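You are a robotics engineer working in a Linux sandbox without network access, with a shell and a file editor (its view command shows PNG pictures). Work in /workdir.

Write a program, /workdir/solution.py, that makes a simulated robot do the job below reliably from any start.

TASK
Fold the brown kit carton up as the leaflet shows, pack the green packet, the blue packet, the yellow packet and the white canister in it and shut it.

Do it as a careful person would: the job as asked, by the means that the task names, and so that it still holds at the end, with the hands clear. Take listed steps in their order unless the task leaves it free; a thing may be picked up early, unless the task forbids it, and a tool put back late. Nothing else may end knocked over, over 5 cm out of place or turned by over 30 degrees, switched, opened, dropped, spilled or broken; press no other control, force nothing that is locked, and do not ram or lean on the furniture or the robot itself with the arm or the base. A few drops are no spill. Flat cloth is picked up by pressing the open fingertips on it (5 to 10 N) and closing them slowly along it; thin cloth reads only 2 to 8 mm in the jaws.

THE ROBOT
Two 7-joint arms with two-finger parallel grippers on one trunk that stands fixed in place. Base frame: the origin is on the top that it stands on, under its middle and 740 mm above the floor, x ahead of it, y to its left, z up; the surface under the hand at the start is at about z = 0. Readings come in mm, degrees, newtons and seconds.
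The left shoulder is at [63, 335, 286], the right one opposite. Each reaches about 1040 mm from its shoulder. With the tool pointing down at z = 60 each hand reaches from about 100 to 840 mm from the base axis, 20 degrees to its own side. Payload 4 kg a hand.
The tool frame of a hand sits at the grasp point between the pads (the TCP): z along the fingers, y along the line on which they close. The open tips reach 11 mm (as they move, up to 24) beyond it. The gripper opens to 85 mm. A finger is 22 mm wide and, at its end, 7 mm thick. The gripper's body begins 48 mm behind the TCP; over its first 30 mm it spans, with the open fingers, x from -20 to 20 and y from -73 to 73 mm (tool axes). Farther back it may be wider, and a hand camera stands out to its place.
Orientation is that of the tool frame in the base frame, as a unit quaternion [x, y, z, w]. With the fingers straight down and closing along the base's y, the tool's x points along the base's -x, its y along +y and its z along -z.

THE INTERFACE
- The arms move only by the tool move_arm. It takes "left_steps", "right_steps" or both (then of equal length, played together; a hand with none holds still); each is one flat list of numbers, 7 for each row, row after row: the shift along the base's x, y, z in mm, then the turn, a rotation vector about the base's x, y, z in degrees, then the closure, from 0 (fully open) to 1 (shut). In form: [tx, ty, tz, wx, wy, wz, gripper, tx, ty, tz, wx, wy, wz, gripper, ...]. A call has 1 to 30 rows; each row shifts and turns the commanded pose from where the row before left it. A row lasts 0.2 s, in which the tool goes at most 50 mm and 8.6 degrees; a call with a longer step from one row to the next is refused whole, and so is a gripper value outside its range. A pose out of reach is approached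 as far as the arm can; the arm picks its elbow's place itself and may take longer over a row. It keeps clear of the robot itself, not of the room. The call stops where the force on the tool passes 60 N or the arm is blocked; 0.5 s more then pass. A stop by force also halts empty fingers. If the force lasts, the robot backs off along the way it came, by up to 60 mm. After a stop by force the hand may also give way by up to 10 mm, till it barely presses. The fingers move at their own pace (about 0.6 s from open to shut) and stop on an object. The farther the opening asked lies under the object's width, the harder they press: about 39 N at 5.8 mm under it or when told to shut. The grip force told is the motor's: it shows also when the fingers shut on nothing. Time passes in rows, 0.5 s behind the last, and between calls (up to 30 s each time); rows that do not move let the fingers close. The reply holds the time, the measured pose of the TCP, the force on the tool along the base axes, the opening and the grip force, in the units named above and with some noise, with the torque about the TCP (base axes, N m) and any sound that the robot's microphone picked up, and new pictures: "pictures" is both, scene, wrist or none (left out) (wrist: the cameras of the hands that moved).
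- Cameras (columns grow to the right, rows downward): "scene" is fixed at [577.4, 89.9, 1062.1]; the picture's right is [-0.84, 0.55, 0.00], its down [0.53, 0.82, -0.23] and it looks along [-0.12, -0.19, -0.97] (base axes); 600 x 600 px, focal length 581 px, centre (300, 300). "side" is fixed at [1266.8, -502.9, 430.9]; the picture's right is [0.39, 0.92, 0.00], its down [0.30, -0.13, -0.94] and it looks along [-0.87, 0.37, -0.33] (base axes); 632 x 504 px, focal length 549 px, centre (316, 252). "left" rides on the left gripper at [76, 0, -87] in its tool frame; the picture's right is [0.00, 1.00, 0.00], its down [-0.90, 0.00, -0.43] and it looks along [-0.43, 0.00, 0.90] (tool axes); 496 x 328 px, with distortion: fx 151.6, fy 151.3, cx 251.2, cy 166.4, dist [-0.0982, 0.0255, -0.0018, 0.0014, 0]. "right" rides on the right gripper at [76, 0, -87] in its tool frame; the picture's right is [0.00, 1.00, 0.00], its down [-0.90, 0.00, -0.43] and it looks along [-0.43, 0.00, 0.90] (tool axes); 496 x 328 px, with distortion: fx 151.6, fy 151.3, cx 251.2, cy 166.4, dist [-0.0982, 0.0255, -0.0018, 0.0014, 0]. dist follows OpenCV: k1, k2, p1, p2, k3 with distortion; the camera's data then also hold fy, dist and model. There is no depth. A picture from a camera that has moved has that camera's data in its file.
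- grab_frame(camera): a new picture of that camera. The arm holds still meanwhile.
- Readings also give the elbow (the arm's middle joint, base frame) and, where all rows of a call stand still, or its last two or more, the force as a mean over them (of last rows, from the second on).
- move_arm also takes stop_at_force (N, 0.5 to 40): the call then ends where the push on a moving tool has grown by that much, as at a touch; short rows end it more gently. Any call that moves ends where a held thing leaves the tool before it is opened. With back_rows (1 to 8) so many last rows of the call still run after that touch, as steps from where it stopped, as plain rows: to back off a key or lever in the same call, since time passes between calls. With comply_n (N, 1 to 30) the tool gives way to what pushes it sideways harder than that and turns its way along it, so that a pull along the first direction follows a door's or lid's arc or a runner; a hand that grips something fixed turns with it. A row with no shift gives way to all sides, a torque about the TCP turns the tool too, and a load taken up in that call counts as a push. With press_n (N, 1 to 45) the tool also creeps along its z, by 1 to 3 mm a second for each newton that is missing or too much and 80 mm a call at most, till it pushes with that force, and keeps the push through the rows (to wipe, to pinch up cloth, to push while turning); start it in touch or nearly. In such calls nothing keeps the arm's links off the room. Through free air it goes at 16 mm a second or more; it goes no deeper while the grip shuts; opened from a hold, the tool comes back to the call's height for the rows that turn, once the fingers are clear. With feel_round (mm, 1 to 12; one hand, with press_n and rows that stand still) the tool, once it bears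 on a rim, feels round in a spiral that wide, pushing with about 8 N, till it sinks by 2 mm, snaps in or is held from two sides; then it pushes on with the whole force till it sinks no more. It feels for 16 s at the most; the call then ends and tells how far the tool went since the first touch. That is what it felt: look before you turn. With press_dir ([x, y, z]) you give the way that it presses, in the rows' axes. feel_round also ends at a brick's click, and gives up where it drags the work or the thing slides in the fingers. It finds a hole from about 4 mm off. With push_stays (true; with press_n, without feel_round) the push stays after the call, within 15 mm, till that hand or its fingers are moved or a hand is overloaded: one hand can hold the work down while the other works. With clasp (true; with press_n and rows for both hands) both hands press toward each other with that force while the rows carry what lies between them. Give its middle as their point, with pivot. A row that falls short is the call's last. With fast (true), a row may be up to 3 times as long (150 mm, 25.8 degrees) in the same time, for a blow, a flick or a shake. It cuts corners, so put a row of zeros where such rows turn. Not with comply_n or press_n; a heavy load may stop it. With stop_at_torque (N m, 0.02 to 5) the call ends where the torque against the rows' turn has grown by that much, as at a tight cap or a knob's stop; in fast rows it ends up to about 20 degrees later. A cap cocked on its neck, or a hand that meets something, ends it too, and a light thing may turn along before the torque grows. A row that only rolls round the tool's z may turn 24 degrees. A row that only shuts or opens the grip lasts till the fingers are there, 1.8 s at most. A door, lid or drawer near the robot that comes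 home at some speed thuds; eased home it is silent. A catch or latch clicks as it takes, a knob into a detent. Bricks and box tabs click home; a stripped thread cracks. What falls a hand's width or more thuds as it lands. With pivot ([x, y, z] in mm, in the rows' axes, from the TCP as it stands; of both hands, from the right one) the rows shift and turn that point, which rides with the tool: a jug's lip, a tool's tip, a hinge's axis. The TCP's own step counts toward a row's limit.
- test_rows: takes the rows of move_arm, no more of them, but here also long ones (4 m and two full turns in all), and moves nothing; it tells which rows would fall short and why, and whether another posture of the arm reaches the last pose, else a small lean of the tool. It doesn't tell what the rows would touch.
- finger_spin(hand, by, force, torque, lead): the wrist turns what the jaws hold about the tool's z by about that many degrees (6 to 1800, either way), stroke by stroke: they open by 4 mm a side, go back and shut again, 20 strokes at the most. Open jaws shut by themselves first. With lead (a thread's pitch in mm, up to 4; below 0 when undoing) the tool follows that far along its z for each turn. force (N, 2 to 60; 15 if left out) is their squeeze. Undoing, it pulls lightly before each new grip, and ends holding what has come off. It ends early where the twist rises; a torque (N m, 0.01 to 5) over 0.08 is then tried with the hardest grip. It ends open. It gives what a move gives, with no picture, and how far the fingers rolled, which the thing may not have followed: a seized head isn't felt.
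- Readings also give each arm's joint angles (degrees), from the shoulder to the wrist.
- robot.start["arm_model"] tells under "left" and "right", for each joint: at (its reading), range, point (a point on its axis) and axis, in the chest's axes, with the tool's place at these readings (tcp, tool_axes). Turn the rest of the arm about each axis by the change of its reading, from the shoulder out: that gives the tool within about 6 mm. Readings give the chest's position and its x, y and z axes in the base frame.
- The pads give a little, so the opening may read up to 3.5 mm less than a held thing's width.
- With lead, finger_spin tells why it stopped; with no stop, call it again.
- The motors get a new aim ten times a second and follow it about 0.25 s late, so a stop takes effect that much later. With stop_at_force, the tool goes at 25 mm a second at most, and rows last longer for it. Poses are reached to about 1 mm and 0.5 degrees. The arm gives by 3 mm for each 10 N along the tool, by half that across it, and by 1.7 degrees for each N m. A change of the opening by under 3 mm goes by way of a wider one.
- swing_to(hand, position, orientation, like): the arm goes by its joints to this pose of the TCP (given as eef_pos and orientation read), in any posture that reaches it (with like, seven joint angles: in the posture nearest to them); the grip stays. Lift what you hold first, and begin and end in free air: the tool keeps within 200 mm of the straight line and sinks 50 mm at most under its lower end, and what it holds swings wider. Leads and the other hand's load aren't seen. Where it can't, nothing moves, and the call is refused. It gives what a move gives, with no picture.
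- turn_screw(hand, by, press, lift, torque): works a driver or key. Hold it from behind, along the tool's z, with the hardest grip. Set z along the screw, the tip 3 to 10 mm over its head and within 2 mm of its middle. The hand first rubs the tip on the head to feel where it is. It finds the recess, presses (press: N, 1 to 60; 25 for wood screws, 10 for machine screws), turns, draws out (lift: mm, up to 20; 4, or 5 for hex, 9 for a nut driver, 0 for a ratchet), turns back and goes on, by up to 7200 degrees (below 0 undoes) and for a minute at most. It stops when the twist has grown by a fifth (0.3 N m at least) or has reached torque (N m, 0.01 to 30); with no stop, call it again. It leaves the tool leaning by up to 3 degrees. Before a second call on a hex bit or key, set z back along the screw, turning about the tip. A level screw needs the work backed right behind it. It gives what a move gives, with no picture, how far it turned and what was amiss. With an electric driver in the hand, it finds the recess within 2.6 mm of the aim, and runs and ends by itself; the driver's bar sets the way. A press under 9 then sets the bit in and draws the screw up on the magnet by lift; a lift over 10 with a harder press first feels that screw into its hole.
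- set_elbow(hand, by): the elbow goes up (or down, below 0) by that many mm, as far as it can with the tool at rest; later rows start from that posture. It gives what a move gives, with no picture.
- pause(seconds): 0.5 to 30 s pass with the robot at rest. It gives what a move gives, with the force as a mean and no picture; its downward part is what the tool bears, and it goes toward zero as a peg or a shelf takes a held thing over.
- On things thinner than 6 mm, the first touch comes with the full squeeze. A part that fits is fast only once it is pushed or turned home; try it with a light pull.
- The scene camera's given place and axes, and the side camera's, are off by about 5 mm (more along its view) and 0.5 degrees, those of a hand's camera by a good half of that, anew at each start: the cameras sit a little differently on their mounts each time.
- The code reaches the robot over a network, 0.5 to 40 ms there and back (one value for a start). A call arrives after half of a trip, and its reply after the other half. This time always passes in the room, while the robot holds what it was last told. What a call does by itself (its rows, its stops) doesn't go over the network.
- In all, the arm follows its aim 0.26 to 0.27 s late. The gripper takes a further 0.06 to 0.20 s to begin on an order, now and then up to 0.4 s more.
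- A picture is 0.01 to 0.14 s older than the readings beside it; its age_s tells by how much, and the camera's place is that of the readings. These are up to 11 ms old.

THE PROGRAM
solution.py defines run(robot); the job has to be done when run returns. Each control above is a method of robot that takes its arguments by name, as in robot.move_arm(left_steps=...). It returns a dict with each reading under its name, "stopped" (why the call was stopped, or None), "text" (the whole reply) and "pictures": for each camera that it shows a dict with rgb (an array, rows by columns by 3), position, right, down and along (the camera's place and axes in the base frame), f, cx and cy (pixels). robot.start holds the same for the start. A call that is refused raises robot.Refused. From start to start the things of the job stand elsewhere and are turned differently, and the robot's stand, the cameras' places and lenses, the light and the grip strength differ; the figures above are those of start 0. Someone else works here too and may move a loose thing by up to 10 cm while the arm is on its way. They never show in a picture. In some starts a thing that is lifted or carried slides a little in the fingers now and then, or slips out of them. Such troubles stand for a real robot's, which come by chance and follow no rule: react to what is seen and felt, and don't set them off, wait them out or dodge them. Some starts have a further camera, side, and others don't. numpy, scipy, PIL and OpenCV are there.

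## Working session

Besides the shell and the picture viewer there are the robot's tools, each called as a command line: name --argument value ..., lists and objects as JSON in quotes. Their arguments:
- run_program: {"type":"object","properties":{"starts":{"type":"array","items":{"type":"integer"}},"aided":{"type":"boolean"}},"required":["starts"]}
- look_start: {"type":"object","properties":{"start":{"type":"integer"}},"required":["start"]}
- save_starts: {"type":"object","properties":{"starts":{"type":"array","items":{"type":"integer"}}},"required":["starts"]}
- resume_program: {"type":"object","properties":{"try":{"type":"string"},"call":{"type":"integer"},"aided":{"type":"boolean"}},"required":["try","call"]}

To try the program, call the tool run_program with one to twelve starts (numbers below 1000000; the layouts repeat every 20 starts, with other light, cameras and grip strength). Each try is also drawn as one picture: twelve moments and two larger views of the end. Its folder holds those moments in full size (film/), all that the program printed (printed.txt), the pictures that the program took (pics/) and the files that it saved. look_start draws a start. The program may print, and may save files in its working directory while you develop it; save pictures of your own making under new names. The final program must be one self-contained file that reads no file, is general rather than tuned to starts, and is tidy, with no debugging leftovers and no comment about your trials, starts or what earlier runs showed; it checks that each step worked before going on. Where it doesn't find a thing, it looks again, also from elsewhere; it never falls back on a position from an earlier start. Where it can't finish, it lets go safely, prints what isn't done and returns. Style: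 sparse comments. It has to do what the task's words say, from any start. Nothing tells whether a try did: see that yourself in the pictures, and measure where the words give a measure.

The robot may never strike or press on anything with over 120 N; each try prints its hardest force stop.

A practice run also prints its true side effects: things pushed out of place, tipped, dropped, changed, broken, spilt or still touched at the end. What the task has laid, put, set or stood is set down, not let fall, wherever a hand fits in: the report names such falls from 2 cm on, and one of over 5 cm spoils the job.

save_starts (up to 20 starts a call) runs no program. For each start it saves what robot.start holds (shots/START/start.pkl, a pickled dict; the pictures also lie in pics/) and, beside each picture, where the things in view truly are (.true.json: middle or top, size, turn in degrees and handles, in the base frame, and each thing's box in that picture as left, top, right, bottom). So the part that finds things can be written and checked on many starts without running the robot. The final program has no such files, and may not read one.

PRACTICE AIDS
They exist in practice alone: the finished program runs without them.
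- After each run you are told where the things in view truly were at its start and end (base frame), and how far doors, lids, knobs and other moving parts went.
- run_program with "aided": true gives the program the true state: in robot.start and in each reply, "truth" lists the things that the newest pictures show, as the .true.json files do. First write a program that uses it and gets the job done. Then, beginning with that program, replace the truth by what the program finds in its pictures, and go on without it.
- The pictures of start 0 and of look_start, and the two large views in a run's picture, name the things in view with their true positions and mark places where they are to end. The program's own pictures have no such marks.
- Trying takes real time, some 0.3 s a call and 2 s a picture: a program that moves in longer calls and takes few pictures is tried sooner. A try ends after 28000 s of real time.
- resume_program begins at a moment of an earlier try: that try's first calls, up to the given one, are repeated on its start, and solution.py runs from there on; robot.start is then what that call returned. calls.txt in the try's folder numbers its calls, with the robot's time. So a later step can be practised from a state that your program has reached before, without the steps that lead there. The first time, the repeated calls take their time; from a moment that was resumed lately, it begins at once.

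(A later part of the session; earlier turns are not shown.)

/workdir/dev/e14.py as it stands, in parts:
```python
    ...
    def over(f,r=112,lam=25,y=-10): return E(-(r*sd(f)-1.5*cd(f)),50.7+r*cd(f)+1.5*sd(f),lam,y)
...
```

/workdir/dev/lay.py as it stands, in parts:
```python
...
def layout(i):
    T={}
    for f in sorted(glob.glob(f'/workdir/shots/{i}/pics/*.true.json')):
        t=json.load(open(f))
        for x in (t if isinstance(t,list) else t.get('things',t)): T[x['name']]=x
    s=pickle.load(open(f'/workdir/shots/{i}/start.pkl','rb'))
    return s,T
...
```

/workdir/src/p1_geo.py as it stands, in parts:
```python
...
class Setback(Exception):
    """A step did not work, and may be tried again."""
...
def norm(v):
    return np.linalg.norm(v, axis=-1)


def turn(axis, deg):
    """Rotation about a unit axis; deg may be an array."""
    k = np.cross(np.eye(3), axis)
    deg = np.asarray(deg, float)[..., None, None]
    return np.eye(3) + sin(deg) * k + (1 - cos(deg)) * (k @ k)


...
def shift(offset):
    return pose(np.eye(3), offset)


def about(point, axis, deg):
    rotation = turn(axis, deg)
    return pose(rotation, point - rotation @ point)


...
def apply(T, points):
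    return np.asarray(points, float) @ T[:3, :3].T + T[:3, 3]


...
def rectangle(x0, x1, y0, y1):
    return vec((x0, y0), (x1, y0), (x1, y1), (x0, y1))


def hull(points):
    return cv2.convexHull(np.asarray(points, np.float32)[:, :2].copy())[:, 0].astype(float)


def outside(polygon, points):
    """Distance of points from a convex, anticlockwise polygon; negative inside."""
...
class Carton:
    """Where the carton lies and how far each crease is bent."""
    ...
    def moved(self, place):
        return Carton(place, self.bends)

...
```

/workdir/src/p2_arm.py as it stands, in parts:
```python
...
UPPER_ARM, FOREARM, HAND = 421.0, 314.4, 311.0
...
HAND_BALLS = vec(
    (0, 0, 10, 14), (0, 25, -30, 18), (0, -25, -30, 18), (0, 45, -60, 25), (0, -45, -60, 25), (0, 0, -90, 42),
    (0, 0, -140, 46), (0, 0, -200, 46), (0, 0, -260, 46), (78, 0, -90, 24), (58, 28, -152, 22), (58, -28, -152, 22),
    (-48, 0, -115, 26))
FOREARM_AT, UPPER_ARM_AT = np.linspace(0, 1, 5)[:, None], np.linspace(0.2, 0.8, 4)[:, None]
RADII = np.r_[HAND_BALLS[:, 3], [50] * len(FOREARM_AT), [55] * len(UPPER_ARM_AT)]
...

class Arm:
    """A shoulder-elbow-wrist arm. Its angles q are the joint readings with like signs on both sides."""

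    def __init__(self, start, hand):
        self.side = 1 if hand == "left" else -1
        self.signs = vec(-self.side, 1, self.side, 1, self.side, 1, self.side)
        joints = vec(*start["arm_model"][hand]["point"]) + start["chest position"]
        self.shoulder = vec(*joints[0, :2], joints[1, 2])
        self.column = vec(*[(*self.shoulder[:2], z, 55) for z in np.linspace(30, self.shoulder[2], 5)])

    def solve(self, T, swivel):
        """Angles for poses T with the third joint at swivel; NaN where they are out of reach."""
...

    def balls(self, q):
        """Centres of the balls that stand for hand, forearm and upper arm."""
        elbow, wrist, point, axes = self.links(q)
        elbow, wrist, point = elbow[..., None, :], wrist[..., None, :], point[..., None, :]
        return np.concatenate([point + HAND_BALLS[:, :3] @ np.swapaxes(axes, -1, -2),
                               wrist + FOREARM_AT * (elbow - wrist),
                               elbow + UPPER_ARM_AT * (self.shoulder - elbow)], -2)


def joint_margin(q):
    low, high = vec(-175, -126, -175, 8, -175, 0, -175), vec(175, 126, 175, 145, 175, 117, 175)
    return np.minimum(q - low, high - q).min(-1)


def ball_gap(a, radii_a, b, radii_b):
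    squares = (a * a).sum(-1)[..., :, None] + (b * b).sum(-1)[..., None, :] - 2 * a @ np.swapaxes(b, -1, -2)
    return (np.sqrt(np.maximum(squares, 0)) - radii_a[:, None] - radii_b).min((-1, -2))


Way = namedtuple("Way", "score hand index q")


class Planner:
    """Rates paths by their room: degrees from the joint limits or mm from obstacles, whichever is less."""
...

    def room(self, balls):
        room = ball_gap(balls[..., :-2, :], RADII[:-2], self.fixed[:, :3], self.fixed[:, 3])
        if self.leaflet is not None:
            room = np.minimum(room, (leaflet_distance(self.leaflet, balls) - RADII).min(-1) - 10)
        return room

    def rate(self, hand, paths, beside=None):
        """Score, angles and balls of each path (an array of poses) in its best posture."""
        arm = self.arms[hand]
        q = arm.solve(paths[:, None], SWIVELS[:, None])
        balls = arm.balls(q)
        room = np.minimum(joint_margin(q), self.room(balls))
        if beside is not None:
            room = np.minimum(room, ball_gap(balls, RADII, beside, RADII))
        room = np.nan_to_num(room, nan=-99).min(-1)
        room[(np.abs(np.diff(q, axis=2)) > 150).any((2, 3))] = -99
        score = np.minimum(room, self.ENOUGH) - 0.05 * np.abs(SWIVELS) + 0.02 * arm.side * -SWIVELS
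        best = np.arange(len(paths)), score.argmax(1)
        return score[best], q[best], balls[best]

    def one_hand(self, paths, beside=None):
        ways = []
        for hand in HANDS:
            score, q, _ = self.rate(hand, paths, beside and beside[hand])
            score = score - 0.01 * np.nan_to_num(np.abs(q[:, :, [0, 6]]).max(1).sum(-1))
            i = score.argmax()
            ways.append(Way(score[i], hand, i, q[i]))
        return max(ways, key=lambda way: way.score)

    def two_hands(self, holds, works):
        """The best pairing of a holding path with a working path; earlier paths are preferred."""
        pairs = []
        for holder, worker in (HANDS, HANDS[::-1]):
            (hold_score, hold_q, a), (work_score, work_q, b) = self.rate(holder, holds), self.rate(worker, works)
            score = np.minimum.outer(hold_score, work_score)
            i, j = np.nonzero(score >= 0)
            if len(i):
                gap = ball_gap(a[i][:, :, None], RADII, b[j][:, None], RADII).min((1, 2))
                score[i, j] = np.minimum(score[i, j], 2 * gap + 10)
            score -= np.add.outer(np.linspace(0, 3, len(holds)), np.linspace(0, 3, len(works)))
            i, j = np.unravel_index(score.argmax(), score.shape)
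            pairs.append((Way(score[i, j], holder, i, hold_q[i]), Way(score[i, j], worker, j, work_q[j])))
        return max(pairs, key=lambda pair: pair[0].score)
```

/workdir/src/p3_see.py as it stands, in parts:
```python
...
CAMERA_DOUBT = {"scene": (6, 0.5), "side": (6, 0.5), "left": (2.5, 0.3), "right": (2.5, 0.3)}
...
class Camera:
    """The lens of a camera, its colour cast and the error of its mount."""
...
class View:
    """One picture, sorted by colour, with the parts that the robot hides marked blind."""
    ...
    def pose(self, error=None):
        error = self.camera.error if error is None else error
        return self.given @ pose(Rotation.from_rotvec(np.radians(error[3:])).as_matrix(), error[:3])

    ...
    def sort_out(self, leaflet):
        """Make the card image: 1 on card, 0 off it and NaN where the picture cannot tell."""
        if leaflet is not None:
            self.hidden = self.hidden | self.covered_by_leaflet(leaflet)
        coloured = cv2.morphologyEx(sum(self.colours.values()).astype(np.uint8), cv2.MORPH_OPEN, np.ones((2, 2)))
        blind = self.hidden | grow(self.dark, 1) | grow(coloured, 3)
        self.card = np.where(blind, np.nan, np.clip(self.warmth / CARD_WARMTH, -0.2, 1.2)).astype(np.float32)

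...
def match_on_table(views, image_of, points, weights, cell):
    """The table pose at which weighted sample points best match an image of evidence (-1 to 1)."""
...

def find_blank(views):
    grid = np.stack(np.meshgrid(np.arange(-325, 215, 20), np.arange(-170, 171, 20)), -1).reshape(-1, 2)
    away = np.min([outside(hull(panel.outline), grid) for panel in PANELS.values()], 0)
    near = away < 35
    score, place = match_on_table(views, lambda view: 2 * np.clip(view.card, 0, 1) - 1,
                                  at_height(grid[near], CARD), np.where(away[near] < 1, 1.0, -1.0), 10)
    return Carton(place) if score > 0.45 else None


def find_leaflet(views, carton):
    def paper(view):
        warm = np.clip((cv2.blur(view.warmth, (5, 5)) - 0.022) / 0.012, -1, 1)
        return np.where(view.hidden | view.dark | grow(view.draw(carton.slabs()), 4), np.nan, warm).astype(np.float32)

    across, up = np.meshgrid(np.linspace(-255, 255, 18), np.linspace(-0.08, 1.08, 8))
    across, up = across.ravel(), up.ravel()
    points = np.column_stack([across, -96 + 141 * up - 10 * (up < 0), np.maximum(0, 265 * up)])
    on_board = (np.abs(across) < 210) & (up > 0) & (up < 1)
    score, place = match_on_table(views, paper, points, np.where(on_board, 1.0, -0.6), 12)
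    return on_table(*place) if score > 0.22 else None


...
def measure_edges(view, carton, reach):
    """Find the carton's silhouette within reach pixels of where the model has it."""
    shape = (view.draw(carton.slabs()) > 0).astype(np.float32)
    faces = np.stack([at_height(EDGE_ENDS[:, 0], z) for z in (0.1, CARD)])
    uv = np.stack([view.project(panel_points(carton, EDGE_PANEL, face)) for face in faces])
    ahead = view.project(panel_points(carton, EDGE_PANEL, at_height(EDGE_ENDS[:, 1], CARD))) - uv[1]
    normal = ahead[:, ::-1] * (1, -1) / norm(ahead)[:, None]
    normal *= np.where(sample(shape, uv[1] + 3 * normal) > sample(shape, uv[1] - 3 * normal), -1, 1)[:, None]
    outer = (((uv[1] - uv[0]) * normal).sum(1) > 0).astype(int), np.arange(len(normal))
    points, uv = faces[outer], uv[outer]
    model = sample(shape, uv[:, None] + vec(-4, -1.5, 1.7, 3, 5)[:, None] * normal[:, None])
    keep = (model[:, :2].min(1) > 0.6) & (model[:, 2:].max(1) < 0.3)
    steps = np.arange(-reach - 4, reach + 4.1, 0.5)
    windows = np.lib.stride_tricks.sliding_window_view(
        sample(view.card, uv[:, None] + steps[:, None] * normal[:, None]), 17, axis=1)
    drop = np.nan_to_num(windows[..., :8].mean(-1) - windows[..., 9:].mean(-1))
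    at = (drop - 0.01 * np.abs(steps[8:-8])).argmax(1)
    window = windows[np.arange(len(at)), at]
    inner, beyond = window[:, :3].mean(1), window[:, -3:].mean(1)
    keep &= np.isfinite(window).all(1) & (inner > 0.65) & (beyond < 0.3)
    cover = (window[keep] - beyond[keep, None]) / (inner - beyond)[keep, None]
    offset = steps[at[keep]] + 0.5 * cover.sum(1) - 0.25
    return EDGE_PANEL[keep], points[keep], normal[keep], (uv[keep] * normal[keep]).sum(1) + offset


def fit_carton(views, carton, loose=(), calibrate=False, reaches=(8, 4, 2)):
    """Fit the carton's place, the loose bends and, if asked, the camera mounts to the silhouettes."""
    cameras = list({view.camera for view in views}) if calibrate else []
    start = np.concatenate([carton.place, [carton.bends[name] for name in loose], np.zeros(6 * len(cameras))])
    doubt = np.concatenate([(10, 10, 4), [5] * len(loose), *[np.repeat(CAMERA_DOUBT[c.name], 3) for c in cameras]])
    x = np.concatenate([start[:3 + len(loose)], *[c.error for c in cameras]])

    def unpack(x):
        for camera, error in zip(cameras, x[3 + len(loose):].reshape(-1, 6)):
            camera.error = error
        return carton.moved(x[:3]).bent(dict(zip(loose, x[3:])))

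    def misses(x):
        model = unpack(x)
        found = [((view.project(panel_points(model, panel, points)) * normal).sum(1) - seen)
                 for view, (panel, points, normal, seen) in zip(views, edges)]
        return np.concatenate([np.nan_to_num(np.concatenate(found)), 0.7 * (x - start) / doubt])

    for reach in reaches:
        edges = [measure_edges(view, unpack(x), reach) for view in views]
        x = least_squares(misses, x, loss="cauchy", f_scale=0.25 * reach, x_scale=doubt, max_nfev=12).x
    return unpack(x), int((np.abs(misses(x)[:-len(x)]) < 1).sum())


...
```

```bash
cd /workdir && cat > src/p4_paths.py <<'E'


# ---------------------------------------------------------------- how the hands meet the carton

Aim = namedtuple("Aim", "T gap")
HOVER = 110


def finger_reach(gap):
    return np.sqrt(57.5 ** 2 - (0.502 * gap - 5.7) ** 2) - 33


def aim(point, axes, gap=0.0, ahead=0.0):
    """The tool pose that puts the middle of the fingertips, or a spot ahead of it, at a point."""
    return Aim(pose(axes, point - axes @ vec(ahead, 0, finger_reach(gap))), gap)


def upright(camera_side):
    return np.column_stack([camera_side, np.cross(-Z, camera_side), -Z])


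def lean(toward, deg):
    return turn(np.cross(Z, toward), deg)


def poses(aims):
    return np.stack([a.T for a in aims])


class Press:
    """Shut fingertips that hold the card down, leaning away from the other hand."""

    def __init__(self, spot, toward, tilt, flip):
        self.spot, self.flip = spot, flip
        self.axes = lean(toward, tilt) @ upright(flip * toward)
        self.keys = [self.at(HOVER), self.at(0)]

    def at(self, z):
        return aim(vec(*self.spot, z), self.axes, ahead=11 * self.flip)


def presses(spot, away):
    return [Press(spot, turn(Z, skew) @ away, tilt, flip)
            for skew, tilt in ((0, 22), (35, 22), (-35, 22), (0, 10)) for flip in SIGNS]


class Edge:
    """Shut fingertips that work a panel with their narrow face, placed from its crease."""

    def __init__(self, name, length, flip, tilt=20, aside=0):
        self.name, self.length, self.flip, self.tilt = name, length, flip, tilt
        self.out = PANELS[name].out
        self.crease = PANELS[name].crease * (1, 1, 0) + aside * Y

    def at(self, out, z, tilt=0):
        axes = lean(self.out, tilt) @ upright(self.flip * self.out)
        return aim(self.crease + out * self.out + z * Z, axes, ahead=-11 * self.flip)

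    def ramp(self, bite, radius):
        """Get under the edge of a loosened panel and lift it to 60 degrees, sliding in to the radius."""
        r = self.length
        path = [self.at(r + 10, 12), self.at(r + 10, 3), self.at(r + 6, -0.5), self.at(r, -0.5)]
        path += [self.at(r - bite, -0.5)] * 2
        for a in np.arange(0, 61, 3 if r > 80 else 5)[1:]:
            tilt = min(self.tilt, 0.8 * np.degrees(np.arcsin(min(1, r * sin(a) / 22))))
            d = np.interp(a, (25, 60), (r - bite, radius))
            path.append(self.at(d * cos(a), d * sin(a) - 0.5, tilt))
        return path

    def behind(self, radius, angle, tilt, height=CREASE_Z):
        """Against the outer face of a panel that stands at this angle on a crease at this height."""
        return self.at(radius * cos(angle) + 1.5 * sin(angle), height + radius * sin(angle) - 1.5 * cos(angle), tilt)


class Fold(Edge):
    """Bends one short panel past the angle that it is to keep."""

    def __init__(self, name, length, flip, peak, tilt=20):
        super().__init__(name, length, flip, tilt)
        radius = length - (14 if length > 45 else 10)
        self.push = [self.behind(radius, a, tilt * np.clip((160 - a) / 60, 0, 1)) for a in np.linspace(70, peak, 9)]
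        self.path = self.ramp(6, radius) + self.push
        self.keys = [self.at(length + 10, HOVER), self.path[3], self.push[0], self.push[-1]]


class Roll(Edge):
    """Raises the front wall with all that hangs on it, and pushes the inner wall over."""

    def __init__(self, flip):
        super().__init__("front", 103.5, flip, 25)
        self.path = self.ramp(8, 85) + [self.at(85 * cos(a), CREASE_Z + 85 * sin(a), 25) for a in range(65, 96, 5)]
        self.push = [self.at(-3 - 35 * sin(b) + 1.5 * cos(b), 50.8 + 35 * cos(b) + 1.5 * sin(b),
                             25 * min(1, (130 - b) / 60)) for b in range(15, 91, 15)]
        self.keys = [self.at(113, HOVER), self.path[3], self.path[18], self.path[-1], self.push[-1]]


class Lid(Edge):
    """Raises back wall and lid from below, pushes the lid over and then backs the wall."""

    def __init__(self, flip, aside=0):
        super().__init__("back", 223, flip, 25, aside)
        self.path = [self.at(245, 30, 25)] * 2
        for a in range(10, 91, 5):
            r = np.interp(a, (10, 50), (190, 168))
            self.path.append(self.at(r * cos(a), CREASE_Z + r * sin(a), 25))
        self.push = [self.behind(np.interp(b, (10, 60), (112, 72)), 90 + b, 25, 50.7) for b in (*range(10, 61, 10), 65)]
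        self.keys = [self.at(245, 190, 25), self.path[0], self.path[10], self.path[-1], self.push[-1], self.at(0, 35, 5)]


class EarJaws:
    """Open jaws: one finger swings an ear inward, and both then squeeze it against its side wall."""

    def __init__(self, end, side, flip):
        axes, gap = upright(flip * X), 48

        def swing(a, z=13.5):
            along, inward = vec(end * cos(a), -side * sin(a), 0), vec(-end * sin(a), -side * cos(a), 0)
            corner = vec(end * 68.3, side * 92.5, z) + (44 if a > 0 else 38) * along - 1.5 * inward
            return aim(corner + vec(end * 11, side * (gap / 2 + 7 * np.clip((100 - a) / 20, 0, 1)), 0), axes, gap)

        def pinch(width, z=12):
            return aim(vec(end * 41, side * (93 - width / 2), z), axes, width)

        self.path = [swing(-40, 80)] + [swing(-40)] * 2 + [swing(a) for a in np.linspace(-20, 130, 16)]
        self.path += [pinch(38)] * 2 + [pinch(23)] * 3
        self.leave = [pinch(38)] * 3 + [pinch(38, HOVER)]
        self.keys = [swing(-40, HOVER), swing(-40), swing(90), pinch(23)]


class WallJaws:
    """Jaws astride the front wall, closing along the carton's x."""

    def __init__(self, flip, y=0, aside=0):
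        self.y, self.axes = y, lean(Y, aside) @ upright(flip * Y)
        self.sink = 11 * abs(sin(aside))
        self.keys = [self.at(68, HOVER, 40), self.at(68, 28, 40)]

    def at(self, x, z, gap, tilt=0):
        return aim(vec(x, self.y, z + self.sink), lean(X, tilt) @ self.axes, gap)


class Lock(WallJaws):
    """Pinches the inner wall down against the front wall until its tabs reach their slots."""

    def __init__(self, flip):
        super().__init__(flip)
        self.path = [self.inner(80, 94, 55, 20), self.inner(72, 74, 55, 20), self.inner(39, 59.5, 55, 20),
                     self.inner(38, 53.5, 55, 20), self.inner(37.5, 49, 40, 20), self.inner(37.5, 41, 40, 20)]
        for gap, tilt, z in ((34, 10, 30), (30, 0, 20), (26, -8, 13), (26, -15, 10)):
            self.path.append(self.squeeze(gap, tilt, z))
        self.finish = [Aim(self.squeeze(width, tilt, z).T, 0)
                       for width, tilt, z in ((17.5, -15, 10), (15, -10, 10), (12, -5, 10), (9.5, 0, 10))]
        self.keys = [self.inner(80, HOVER + 10, 55, 20), self.path[3], self.path[-1], self.at(68, HOVER, 30)]

    def inner(self, x, z, gap, tilt):
        return self.at(x + gap / 2 * cos(tilt), z - gap / 2 * sin(tilt), gap, tilt)

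    def squeeze(self, gap, tilt, z):
        outer = 73.5 + 0.5 * max(0, -(min(50, z + 35) - z) * sin(tilt) / cos(tilt))
        return self.inner(outer - gap * cos(tilt), z, gap, tilt)


class Tuck(WallJaws):
    """Holds a corner of the front wall, then steers the flap in with one finger and the lid with the other."""

    def __init__(self, side, flip, aside):
        super().__init__(flip, side * 45, side * aside)
        self.corner = WallJaws(flip, side * 80, side * 28)
        self.keys = [self.corner.at(69, HOVER + 20, 0), self.corner.at(69, 50, 0),
                     self.at(41, 125, 70), self.at(40, 92, 70), self.at(30, 55, 70)]


class WingJaws:
    """Jaws that pinch an upright wing and so turn lid and back wall about the back wall's crease."""

    def __init__(self, side, flip):
        self.side, self.axes = side, lean(-X, 25) @ upright(-flip * X)
        self.keys = [self.at(0, 55, HOVER), self.at(0, 55), self.at(45, 0), self.at(45, 55, 60)]

    def at(self, angle, gap, lift=0):
        T, _ = aim(vec(-198, self.side * (88.5 + 11.5 * gap / 55), 12 + lift), self.axes, gap)
        return Aim(about(PANELS["back"].crease, Y, angle) @ T, gap)


class Step:
    """The ways in which one hand may hold the carton while the other works on it."""

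    def __init__(self, holds, works):
        self.holds, self.works = holds, works
        self.keys = [np.stack([poses(way.keys) for way in ways]) for ways in (holds, works)]

    def plan(self, planner, carton):
        return planner.two_hands(*[carton.frame @ keys for keys in self.keys])


def wall_grips():
    return [WallJaws(flip, 0, aside) for aside in (0, 20, -20) for flip in SIGNS]


TRAY_STEPS = {
    "front": Step(presses((-25, 0), -X), [Roll(flip) for flip in SIGNS]),
    "inner": Step(presses((-25, 0), -X), [Lock(flip) for flip in SIGNS]),
    **{("side", s): Step(presses((0, -s * 40), -s * Y), [Fold(("side", s), WALL, flip, 149) for flip in SIGNS])
       for s in SIGNS},
    **{("ear", end, s): Step(presses((0, -s * 40), -s * Y), [EarJaws(end, s, flip) for flip in SIGNS])
       for s in SIGNS for end in SIGNS},
}
LID_STEPS = {
    "lid": Step([Tuck(s, flip, aside) for aside in (20, 0) for s in SIGNS for flip in SIGNS],
                [Lid(flip) for flip in SIGNS]),
    "flap": Step(presses((-125, 0), X), [Fold("flap", 40, flip, 95) for flip in SIGNS]),
    **{("wing", s): Step(presses((-203, -s * 42), -s * Y),
                         [Fold(("wing", s), 39.5, flip, 152, tilt) for tilt in (20, 12) for flip in SIGNS])
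       for s in SIGNS},
    "pinch": Step(wall_grips(), [WingJaws(s, flip) for flip in SIGNS for s in SIGNS]),
    "back": Step(wall_grips(), [Lid(flip) for flip in SIGNS]),
}

# For each stage: its steps, the spots that need the table under them, and where fingers come down beside the card.
Stage = namedtuple("Stage", "steps support fingers")
TRAY_STAGE = Stage(TRAY_STEPS, rectangle(-60, 60, -80, 80),
                   vec((198, 0), *[(x, s * y) for s in SIGNS for x, y in ((0, 162), (108, 174), (-108, 174))]))
LID_STAGE = Stage(LID_STEPS, rectangle(-235, 60, -80, 80),
                  vec((-316, 0), (-328, 0), (-203, 148), (-203, -148), (95, 0)))
E
cat > dev/ts.py <<'E'
import sys,time; sys.path[:0]=['dev','tmp']; from lay import *; from mont import mont
globals().update(lib('p1_geo','p2_arm','p4_paths'))
s,T=layout(0); P=Planner(s)
def sc(stage,pl):
    r={k:st.plan(P,Carton(pl))[0].score for k,st in stage.steps.items()}; k=min(r,key=r.get); return r[k],k
t=time.time()
for stage,yaws in((TRAY_STAGE,(-30,0,30,60,180)),(LID_STAGE,(0,30,60,90,120,150,180))):
    ys=range(-200,201,100); print('y',list(ys))
    for yaw in yaws:
        print(yaw,' || '.join(f'{x}: '+' '.join('%3.0f%s'%(max(-9,a),(k if isinstance(k,str) else k[0])[:2]) for y in ys for a,k in [sc(stage,(x,y,yaw))]) for x in(250,350,450)))
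print(time.time()-t)
E
python3 dev/ts.py
```

```text
y [-200, -100, 0, 100, 200]
-30 250:  -9si  -9ea  -9ea  -9ea  -9si || 350:  -9in  -9si  -9in  -2in  -3fr || 450:  -9in  -9in  -9in  -9in  -6fr
0 250:  -9ea  -9ea  -8fr  -9ea  -9ea || 350:  -9in  -6ea  -9in  -6ea  -9in || 450:  -9in  -9in  -9fr  -9in  -9in
30 250:  -9si  -9ea  -9ea  -9ea  -9si || 350:  -6in  -5in  -9in  -9si  -9in || 450:  -5fr  -9in  -9in  -9in  -9in
60 250:  -9si  -9si  -9ea  -9ea  -9si || 350:  -4in  -9si  -9in  -9in  -9si || 450:  -9in  -9in  -0in  -5in  -9in
180 250:  -9fr  -9fr  -9fr  -9fr  -9fr || 350:  -9fr  -9fr  -9fr  -9fr  -9fr || 450:  -9in  -9in  -9in  -9in  -9in
y [-200, -100, 0, 100, 200]
0 250:  -9wi  -9wi  -9li  -9wi  -9wi || 350:  -9pi  -9fl  -9li  -9fl  -9pi || 450:  -9li  -9li  -9li  -9li  -9li
30 250:  -9li  -9wi  -9wi  -9fl  -9li || 350:  -9li  -9li  -9wi  -9li  -9li || 450:  -9li  -9li  -9li  -9li  -9li
60 250:  -9li  -9fl  -9li  -9wi  -9li || 350:  -9wi  -9fl  -9li  -9wi  -9li || 450:   6fl  -3fl  -9li  -9li  -7li
90 250:  -9wi  -9wi  -9wi  -9wi  -9wi || 350:  -9wi  -9wi   9fl   9li   4wi || 450:  -9wi   1wi  11li  12li   9pi
120 250:  -9wi  -9wi  -9wi  -1pi  -3pi || 350:  -9wi  -9wi   1wi   8wi  12li || 450:  -9wi  -9wi  -9wi  11wi  12li
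150 250:  -4pi   3pi   4li   0ba  -7pi || 350:  -9wi  -0li  -1li  -9li  -9li || 450:  -9li  -9li  -9li  -9li  -9li
180 250:   2pi  -2li  -9li  -3li   1pi || 350:  -9li  -9li  -9li  -9li  -9li || 450:  -9li  -9li  -9li  -9li  -9li
3.9102578163146973
```

```bash
cd /workdir && cat > dev/ts2.py <<'E'
exec(open('dev/ts.py').read().split('def sc')[0])
np.set_printoptions(precision=0,suppress=True,linewidth=200)
def why(step,pl):
    c=Carton(pl); H,W=step.plan(P,c); out=[]
    B=[P.arms[w.hand].balls(w.q) for w in(H,W)]
    for w,b in zip((H,W),B):
        low, high = vec(-175, -126, -175, 8, -175, 0, -175), vec(175, 126, 175, 145, 175, 117, 175); m=np.minimum(w.q-low,high-w.q)
        k,j=np.unravel_index(np.nan_to_num(m,nan=-99).argmin(),m.shape)
        out.append(f'{w.hand[0]}{w.index} q{j+1}={w.q[k,j]:.0f}@{k} m{m[k,j]:.0f} room{np.nanmin(P.room(b)):.0f}')
    d=norm(B[0][:,None,:,None]-B[1][None,:,None])-RADII[:,None]-RADII; a=np.unravel_index(np.nan_to_num(d,nan=999).argmin(),d.shape)
    return f'{H.score:.0f} '+' | '.join(out)+f' gap {d[a]:.0f} {tuple(map(int,a))}'
if __name__=='__main__':
  for pl in((407,-48,39),(350,0,0)):
    for k,st in TRAY_STEPS.items(): print(k,why(st,pl))
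  for pl in((290,110,135),(400,0,90)):
    for k,st in LID_STEPS.items(): print(k,why(st,pl))
E
python3 dev/ts2.py
```

```text
front 15 r2 q6=16@1 m16 room79 | l0 q6=72@2 m45 room115 gap 23 (0, 4, 4, 12)
inner -14 r0 q4=133@1 m12 room95 | l0 q7=-173@2 m2 room-12 gap -42 (0, 2, 12, 8)
('side', 1) 7 r0 q4=101@1 m44 room132 | l0 q4=136@2 m9 room117 gap 20 (1, 3, 12, 12)
('side', -1) 24 l2 q4=120@1 m25 room51 | r0 q6=35@1 m35 room123 gap 21 (1, 3, 12, 12)
('ear', 1, 1) 27 r0 q4=101@1 m44 room132 | l0 q4=117@1 m28 room130 gap 49 (1, 3, 4, 3)
('ear', -1, 1) 22 l2 q6=93@0 m24 room100 | r0 q4=121@1 m24 room40 gap 13 (1, 3, 16, 13)
('ear', 1, -1) 24 l2 q4=120@1 m25 room51 | r0 q6=40@3 m40 room121 gap 49 (0, 3, 0, 4)
('ear', -1, -1) 23 l2 q4=120@1 m25 room51 | r0 q4=121@1 m24 room112 gap 20 (1, 3, 4, 4)
front 25 l2 q4=110@1 m35 room48 | r0 q6=91@2 m26 room100 gap 23 (0, 4, 4, 12)
inner -73 l0 q4=123@1 m22 room30 | r0 q6=34@2 m34 room107 gap -42 (0, 2, 12, 8)
('side', 1) 13 r0 q4=127@1 m18 room71 | l0 q4=132@2 m13 room64 gap 20 (1, 3, 12, 12)
('side', -1) 13 l0 q4=127@1 m18 room71 | r0 q4=132@2 m13 room64 gap 20 (1, 3, 12, 12)
('ear', 1, 1) 27 r2 q4=115@1 m30 room88 | l0 q6=30@3 m30 room83 gap 20 (1, 3, 4, 3)
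('ear', -1, 1) 4 r0 q4=127@1 m18 room71 | l0 q4=141@1 m4 room18 gap 47 (1, 2, 12, 10)
('ear', 1, -1) 26 l4 q4=115@1 m30 room88 | r0 q6=30@3 m30 room83 gap 20 (1, 3, 3, 4)
('ear', -1, -1) 4 l0 q4=127@1 m18 room71 | r0 q4=141@1 m4 room18 gap 47 (1, 2, 12, 11)
lid 12 l2 q7=158@1 m17 room107 | r0 q6=84@0 m33 room37 gap 1 (4, 4, 4, 4)
flap 24 l6 q4=116@1 m29 room143 | r0 q6=39@1 m39 room119 gap 46 (1, 1, 12, 12)
('wing', 1) 8 l0 q6=66@0 m51 room125 | r2 q4=133@2 m12 room143 gap 16 (1, 3, 12, 12)
('wing', -1) 19 r2 q4=124@1 m21 room35 | l0 q6=45@1 m45 room110 gap 19 (1, 3, 12, 12)
pinch 5 l4 q4=138@1 m7 room91 | r0 q7=150@2 m25 room25 gap 60 (0, 3, 9, 12)
back 5 l4 q4=138@1 m7 room91 | r0 q6=84@0 m33 room37 gap 18 (1, 4, 4, 0)
lid 12 l2 q6=95@0 m22 room143 | r0 q4=122@2 m23 room90 gap 1 (4, 4, 4, 4)
flap 19 l0 q6=23@1 m23 room44 | r0 q4=126@1 m19 room129 gap 78 (1, 1, 12, 12)
('wing', 1) 9 r4 q4=100@1 m45 room143 | l0 q6=71@0 m46 room65 gap 0 (1, 0, 19, 13)
('wing', -1) 26 l4 q6=34@1 m34 room30 | r0 q6=37@3 m37 room143 gap 19 (1, 3, 12, 12)
pinch 27 l0 q7=142@0 m33 room59 | r1 q4=108@1 m37 room94 gap 20 (0, 3, 13, 13)
back 23 l0 q7=142@0 m33 room59 | r0 q4=122@2 m23 room90 gap 11 (1, 4, 4, 0)
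```

```bash
cd /workdir && python3 - <<'E'
s=open('src/p2_arm.py').read()
s=s.replace("ball_gap(a[i][:, :, None], RADII, b[j][:, None], RADII)","ball_gap(a[i][:, 1:, None], RADII, b[j][:, None], RADII)")
s=s.replace("    return np.minimum(q - low, high - q).min(-1)","    return (np.minimum(q - low, high - q) * (1, 1, 1, 1.5, 1, 1, 1)).min(-1)")
open('src/p2_arm.py','w').write(s)
s=open('dev/ts2.py').read().replace("B[0][:,None,:,None]","B[0][1:,None,:,None]")
open('dev/ts2.py','w').write(s)
E
python3 dev/ts2.py | grep -E "inner|lid"; python3 - <<'E'
exec(open('/workdir/dev/ts2.py').read().split("if __name")[0])
def hb(k): return apply(k.T,HAND_BALLS[:,:3])
for spot in((-25,0),(-35,0),(-30,45)):
  for sk in(0,35,-35,-60):
    out=[]
    for fl in SIGNS:
      for lf in SIGNS:
        p=Press(spot,turn(Z,sk)@-X,25,fl); out.append(min(ball_gap(hb(p.keys[1]),HAND_BALLS[:,3],hb(k),HAND_BALLS[:,3]) for k in Lock(lf).path))
    print(spot,sk,np.array(out))
E
```

```text
inner -14 r0 q4=133@1 m12 room136 | l0 q7=-173@2 m2 room-12 gap -22 (0, 2, 12, 6)
inner -34 r2 q4=132@1 m13 room41 | l0 q7=-168@2 m7 room30 gap -21 (0, 2, 12, 6)
lid 12 l2 q4=127@4 m18 room143 | r0 q6=84@0 m33 room37 gap 1 (3, 4, 4, 4)
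lid 12 l2 q6=95@0 m22 room143 | r0 q4=122@2 m23 room90 gap 1 (3, 4, 4, 4)
(-25, 0) 0 [-15. -15. -36. -36.]
(-25, 0) 35 [-15. -15. -28. -28.]
(-25, 0) -35 [-15. -15. -28. -28.]
(-25, 0) -60 [-17. -17. -26. -26.]
(-35, 0) 0 [ -5.  -5. -30. -30.]
(-35, 0) 35 [ -6.  -6. -22. -22.]
(-35, 0) -35 [ -6.  -6. -22. -22.]
(-35, 0) -60 [ -8.  -8. -18. -18.]
(-30, 45) 0 [ -8.   5. -12. -22.]
(-30, 45) 35 [-24. -24. -24. -24.]
(-30, 45) -35 [-10.   6. -22. -22.]
(-30, 45) -60 [-11.   6. -26. -19.]
```

```bash
cd /workdir && python3 - <<'E'
s=open('src/p2_arm.py').read()
a=s.index('    def balls(self, q):'); b=s.index('def joint_margin')
s=s[:a]+'''    def balls(self, q):
        return self.balls_on(*self.links(q))

    def balls_on(self, elbow, wrist, point, axes):
        """Centres of the balls that stand for hand, forearm and upper arm."""
        elbow, wrist, point = elbow[..., None, :], wrist[..., None, :], point[..., None, :]
        return np.concatenate([point + HAND_BALLS[:, :3] @ np.swapaxes(axes, -1, -2),
                               wrist + FOREARM_AT * (elbow - wrist),
                               elbow + UPPER_ARM_AT * (self.shoulder - elbow)], -2)

    def tool_pose(self, q):
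        _, _, point, axes = self.links(q)
        return pose(axes, point)

    def poised(self, bearing, radius, z, roll=0):
        """Angles with the tool pointing down, at a bearing from the shoulder."""
        out = turn(Z, bearing) @ X
        q = self.solve(pose(upright(out), self.shoulder * (1, 1, 0) + radius * out + z * Z), 0)
        return np.r_[q[:6], roll]


'''+s[b:]
s=s.replace('''    def room(self, balls):
        room = ball_gap(balls[..., :-2, :], RADII[:-2], self.fixed[:, :3], self.fixed[:, 3])
''','''    def room(self, balls, obstacles=None):
        room = ball_gap(balls[..., :-2, :], RADII[:-2], self.fixed[:, :3], self.fixed[:, 3])
        if obstacles is not None:
            room = np.minimum(room, ball_gap(balls, RADII, obstacles[:, :3], obstacles[:, 3]))
''')
s=s.replace('''        room = np.minimum(joint_margin(q), self.room(balls))
        if beside is not None:
            room = np.minimum(room, ball_gap(balls, RADII, beside, RADII))
        room = np.nan_to_num(room, nan=-99).min(-1)
''','''        room = np.nan_to_num(np.minimum(joint_margin(q), self.room(balls, obstacles)), nan=-99).min(-1)
''').replace("def rate(self, hand, paths, beside=None)","def rate(self, hand, paths, obstacles=None)")
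a=s.index('    def one_hand'); 
s=s[:a]+'''    def one_hand(self, paths, obstacles, cost=0):
        ways = []
        for hand in HANDS:
            score, q, _ = self.rate(hand, paths, obstacles[hand])
            score = score - cost - 0.02 * np.nan_to_num(np.abs(q[:, :, [0, 6]]).max(1).sum(-1))
            ways.append(Way(score.max(), hand, score.argmax(), q[score.argmax()]))
        return max(ways, key=lambda way: way.score)

    def two_hands(self, holds, works):
        """The best pair of a holding and a working path. The holder arrives alone, and the worker leaves alone."""
        pairs = []
        for holder, worker in (HANDS, HANDS[::-1]):
            (hold_score, hold_q, a), (work_score, work_q, b) = self.rate(holder, holds), self.rate(worker, works)
            score = np.minimum.outer(hold_score, work_score)
            i, j = np.nonzero(score >= 0)
            if len(i):
                gap = ball_gap(a[i][:, 1:, None], RADII, b[j][:, None, :-1], RADII).min((1, 2))
                score[i, j] = np.minimum(score[i, j], 1.5 * gap + 12)
            score -= np.add.outer(np.linspace(0, 3, len(holds)), np.linspace(0, 3, len(works)))
            i, j = np.unravel_index(score.argmax(), score.shape)
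            pairs.append((Way(score[i, j], holder, i, hold_q[i]), Way(score[i, j], worker, j, work_q[j])))
        return max(pairs, key=lambda pair: pair[0].score)

    def route(self, hand, start, goal, obstacles):
        """Postures through which the arm swings clear of everything from start to goal."""
        arm = self.arms[hand]

        def exits(q):
            raised = [arm.solve(shift(lift * Z) @ arm.tool_pose(q), q[2]) for lift in (110, 240)]
            hubs = [arm.poised(q[0], 330, 400, q[6])]
            return [[]] + [[p] for p in raised + hubs if joint_margin(p) > 3 and np.abs(p - q).max() < 100]

        def rated(postures):
            q = np.vstack([np.linspace(a, b, 2 + int(np.abs(b - a).max() / 4)) for a, b in zip(postures, postures[1:])])
            balls = arm.balls(q)
            room = np.minimum(self.room(balls, obstacles), (balls[..., 2] - RADII).min(-1) - 55)
            wanted = np.minimum(35, np.minimum(room[0] + 2 * np.arange(len(q)), room[-1] + 2 * np.arange(len(q))[::-1]))
            return min(0, (room - wanted).min() + 2) - 0.02 * len(q) - 0.5 * len(postures), room.min()

        routes = [[start, *a, *b, goal] for a in exits(start) for b in exits(goal)]
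        ratings = [rated(route) for route in routes]
        if max(ratings)[1] < -15:
            raise Setback("the arm has no free way")
        return routes[ratings.index(max(ratings))]
'''
s=s.replace('''

class Arm:''','''

def upright(camera_side):
    """Tool axes with the fingers straight down."""
    return np.column_stack([camera_side, np.cross(-Z, camera_side), -Z])


class Arm:''')
open('src/p2_arm.py','w').write(s)

s=open('src/p4_paths.py').read()
s=s.replace('''def upright(camera_side):
    return np.column_stack([camera_side, np.cross(-Z, camera_side), -Z])


''','')
s=s.replace("self.keys = [self.at(length + 10, HOVER), self.path[3], self.push[0], self.push[-1]]","self.leave = [self.at(-5, 35), self.at(10, 60), self.at(15, HOVER)]\n        self.keys = [self.at(length + 10, HOVER), self.path[3], self.push[0], self.push[-1], self.leave[-1]]")
s=s.replace("self.keys = [self.at(113, HOVER), self.path[3], self.path[18], self.path[-1], self.push[-1]]","self.leave = [self.at(-30, 70), self.at(0, 100), self.at(45, HOVER + 10)]\n        self.keys = [self.at(113, HOVER), self.path[3], self.path[18], self.path[-1], self.push[-1], self.leave[-1]]")
s=s.replace("self.keys = [self.at(245, 190, 25), self.path[0], self.path[10], self.path[-1], self.push[-1], self.at(0, 35, 5)]","self.keys = [self.at(245, 190, 25), self.path[0], self.path[10], self.path[-1], self.push[-1],\n                     self.at(0, 35, 7), self.at(20, HOVER, 7)]")
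s=s.replace("self.keys = [swing(-40, HOVER), swing(-40), swing(90), pinch(23)]","self.keys = [swing(-40, HOVER), swing(-40), swing(90), pinch(23), self.leave[-1]]")
s=s.replace("self.keys = [self.at(0, 55, HOVER), self.at(0, 55), self.at(45, 0), self.at(45, 55, 60)]","self.keys = [self.at(0, 55, HOVER), self.at(0, 55), self.at(45, 0), self.at(45, 55, 55), self.at(45, 55, 55)]")
a=s.index("        self.path = [self.inner(80"); b=s.index("        self.finish")
s=s[:a]+'''        self.path = [self.inner(x, z, 55, 20) for x, z in ((110, 74), (110, 74), (72, 73), (39, 59.5), (38, 53.5))]
        self.path += [self.inner(37.5, 49, 40, 20), self.inner(37.5, 41, 40, 20), self.squeeze(34, 10, 30)]
        self.down = [self.squeeze(30, 0, 20), self.squeeze(26, -8, 13), self.squeeze(26, -15, 10)]
'''+s[b:]
s=s.replace("self.keys = [self.inner(80, HOVER + 10, 55, 20), self.path[3], self.path[-1], self.at(68, HOVER, 30)]","self.keys = [self.inner(110, HOVER + 20, 55, 20), self.path[0], self.path[4], self.path[-1], self.down[-1]]")
open('src/p4_paths.py','w').write(s)

s=open('src/p3_see.py').read()
a=s.index('def find_blank'); b=s.index('def find_leaflet')
s=s[:a]+'''def find_carton(views, carton):
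    """Search the whole table for a carton that is folded as far as this one."""
    slabs = carton.moved((0, 0, 0)).slabs().values()
    grid = np.stack(np.meshgrid(np.arange(-325, 215, 20), np.arange(-170, 171, 20)), -1).reshape(-1, 2)
    away = np.stack([outside(hull(slab.reshape(-1, 3)), grid) for slab in slabs])
    heights = vec(*[10 * round(slab[..., 2].mean() / 10) + CARD for slab in slabs])
    points = np.column_stack([grid, np.where(away < 1, heights[:, None], CARD).max(0)])
    near = away.min(0) < 35
    score, place = match_on_table(views, lambda view: 2 * np.clip(view.card, 0, 1) - 1,
                                  points[near], np.where(away.min(0)[near] < 1, 1.0, -1.0), 10)
    return carton.moved(place) if score > 0.35 else None


'''+s[b:]
s=s.replace('''    keep &= np.isfinite(window).all(1) & (inner > 0.65) & (beyond < 0.3)
''','''    keep &= np.isfinite(window).all(1)
    in_sight = keep.sum()
    keep &= (inner > 0.65) & (beyond < 0.3)
''')
s=s.replace("(uv[keep] * normal[keep]).sum(1) + offset\n","(uv[keep] * normal[keep]).sum(1) + offset, in_sight\n")
s=s.replace("for view, (panel, points, normal, seen) in zip(views, edges)]","for view, (panel, points, normal, seen, _) in zip(views, edges)]")
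s=s.replace("    return unpack(x), int((np.abs(misses(x)[:-len(x)]) < 1).sum())","    return unpack(x), (np.abs(misses(x)[:-len(x)]) < 1.2).sum() / max(20, sum(e[-1] for e in edges))")
s=s.replace('''    """Fit the carton's place, the loose bends and, if asked, the camera mounts to the silhouettes."""''','''    """Fit the carton's place, the loose bends and, if asked, the camera mounts to the silhouettes.

    Also gives the share of the outline in sight that lies where the fitted model has it.
    """''')
open('src/p3_see.py','w').write(s)
E
cat > src/p5_move.py <<'E'


# ---------------------------------------------------------------- moving

def other(hand):
    return HANDS[hand == "left"]


def raised(target, by):
    return Aim(shift(by * Z) @ target.T, target.gap)


def between(a, b, share):
    spin = Rotation.from_matrix(b[:3, :3] @ a[:3, :3].T).as_rotvec()
    return pose(Rotation.from_rotvec(share * spin).as_matrix() @ a[:3, :3], a[:3, 3] + share * (b[:3, 3] - a[:3, 3]))


def difference(a, b):
    """Shift and rotation vector from pose a to pose b."""
    return b[:3, 3] - a[:3, 3], np.degrees(Rotation.from_matrix(b[:3, :3] @ a[:3, :3].T).as_rotvec())


class Hands:
    """Drives both arms and keeps the latest readings."""

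    def __init__(self, robot, planner):
        self.robot, self.planner = robot, planner
        self.reading = robot.start
        self.aims = {hand: Aim(self.pose(hand), min(85, self.width(hand))) for hand in HANDS}
        self.heard = ""

    def pose(self, hand):
        return pose(Rotation.from_quat(self.reading[hand + "_orientation"]).as_matrix(), self.reading[hand + "_eef_pos"])

    def force(self, hand):
        return vec(*self.reading[hand + "_force"])

    def width(self, hand):
        return self.reading[hand + "_grip_width"]

    def angles(self, hand):
        return self.planner.arms[hand].signs * self.reading[hand + "_joint angles"]

    def balls(self, hand):
        T = self.pose(hand)
        links = vec(*self.reading[hand + "_elbow"]), T[:3, 3] - HAND * T[:3, 2], T[:3, 3], T[:3, :3]
        return np.column_stack([self.planner.arms[hand].balls_on(*links), RADII])

    def call(self, control, **arguments):
        try:
            self.reading = getattr(self.robot, control)(**arguments)
        except self.robot.Refused as refusal:
            raise Setback(f"{control} was refused: {refusal}") from refusal
        if self.reading["stopped"]:
            self.aims = {hand: Aim(self.pose(hand), self.aims[hand].gap) for hand in HANDS}
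        self.heard += self.reading["text"]
        return self.reading["stopped"]

    def pause(self, seconds):
        self.call("pause", seconds=seconds)

    def move(self, paths, step=45, settle=2, touch=None):
        """Lead each hand through its aims, in step with the other. With touch (N), tell if it met something."""
        rows = {hand: [self.aims[hand]] for hand in paths}
        for i in range(max(map(len, paths.values()))):
            legs = {hand: (rows[hand][-1].T, path[min(i, len(path) - 1)]) for hand, path in paths.items()}
            sizes = [norm(vec(*difference(T, goal.T))) / (step, 8) for T, goal in legs.values()]
            count = max(1, int(np.ceil(np.max(sizes))))
            for hand, (T, goal) in legs.items():
                rows[hand] += [Aim(between(T, goal.T, (k + 1) / count), goal.gap) for k in range(count)]
        rows = {hand: row[1:] + row[-1:] * settle for hand, row in rows.items()}
        for first in range(0, len(rows[hand]), 30):
            before, arguments = dict(self.aims), {"stop_at_force": touch} if touch else {}
            for hand, row in rows.items():
                arguments[hand + "_steps"] = steps = []
                for target in row[first:first + 30]:
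                    steps += np.r_[np.concatenate(difference(self.aims[hand].T, target.T)), 1 - target.gap / 85].tolist()
                    self.aims[hand] = target
            stopped = self.call("move_arm", **arguments)
            if stopped and "held thing" in stopped:
                row_number = re.search(r"row (\d+)", stopped)
                first += max(0, int(row_number.group(1)) - 3) if row_number else 0
                return self.move({h: rows[h][first:] if h in rows else [before[h]] for h in HANDS}, step, 0, touch)
            if stopped and touch:
                return True
            if stopped:
                raise Setback(f"the arm was stopped: {stopped}")
        if any(norm(difference(self.aims[hand].T, self.pose(hand))[0]) > 35 for hand in paths):
            self.aims.update({hand: Aim(self.pose(hand), self.aims[hand].gap) for hand in paths})
            raise Setback("the arm fell short")
        return False

    def set_gap(self, hand, gap):
        self.move({hand: [Aim(self.aims[hand].T, gap)]}, settle=3)

    def swing(self, hand, T, q):
        if self.call("swing_to", hand=hand, position=T[:3, 3].tolist(), like=(self.planner.arms[hand].signs * q).tolist(),
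                     orientation=Rotation.from_matrix(T[:3, :3]).as_quat().tolist()):
            raise Setback(f"the arm was stopped: {self.reading['stopped']}")
        self.aims[hand] = Aim(T, self.aims[hand].gap)

    def travel(self, hand, q, obstacles, target=None):
        """Swing to a posture through free air, in hops short enough to keep the tool on the planned way."""
        arm = self.planner.arms[hand]

        def hops(a, b):
            points = arm.links(np.linspace(a, b, 9))[2]
            bulge = norm(points - np.linspace(points[0], points[-1], 9)).max()
            sag = min(points[0, 2], points[-1, 2]) - points[:, 2].min()
            return [b] if bulge < 110 and sag < 25 else hops(a, (a + b) / 2) + hops((a + b) / 2, b)

        route = self.planner.route(hand, self.angles(hand), q, np.vstack([obstacles, self.balls(other(hand))]))
        postures = [p for a, b in zip(route, route[1:]) for p in hops(a, b)]
        for p in postures[:-1]:
            self.swing(hand, arm.tool_pose(p), p)
        self.swing(hand, target.T if target else arm.tool_pose(q), q)
        if target and abs(target.gap - self.aims[hand].gap) > 1:
            self.set_gap(hand, target.gap)


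class Eyes:
    def __init__(self, hands):
        self.hands = hands
        self.cameras = {name: Camera(name, picture) for name, picture in hands.robot.start["pictures"].items()
                        if name in CAMERA_DOUBT}

    def look(self, names=None):
        views = []
        for name in names or self.cameras:
            if name in self.cameras:
                self.hands.call("grab_frame", camera=name)
                body = [self.hands.balls(hand)[len(HAND_BALLS) * (hand == name):] for hand in HANDS]
                body = np.vstack(body + [arm.column for arm in self.hands.planner.arms.values()]) + (0, 0, 0, 7)
                views.append(View(self.cameras[name], self.hands.reading["pictures"][name], body))
                views[-1].sort_out(self.hands.planner.leaflet)
        return views


class Table:
    """What is known of the table's top: it is convex, and things stand on it."""

    def __init__(self, points):
        self.known = hull(points)
        self.brinks = []

    def doubt(self, points):
        """How far each point lies beyond the known part; infinite past a spot where the table was missed."""
        doubt = np.maximum(0, outside(self.known, points))
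        for spot, out in self.brinks:
            doubt[(doubt > 0) & ((points[:, :2] - spot) @ out > -25)] = np.inf
        return doubt

    def learn(self, spot, there):
        if there:
            self.known = hull(np.vstack([self.known, spot + rectangle(-3, 3, -3, 3)]))
        else:
            slope = outside(self.known, spot + np.eye(2)) - outside(self.known, spot)
            self.brinks.append((spot, slope / norm(slope)))
E
```

```text
(no output)
```

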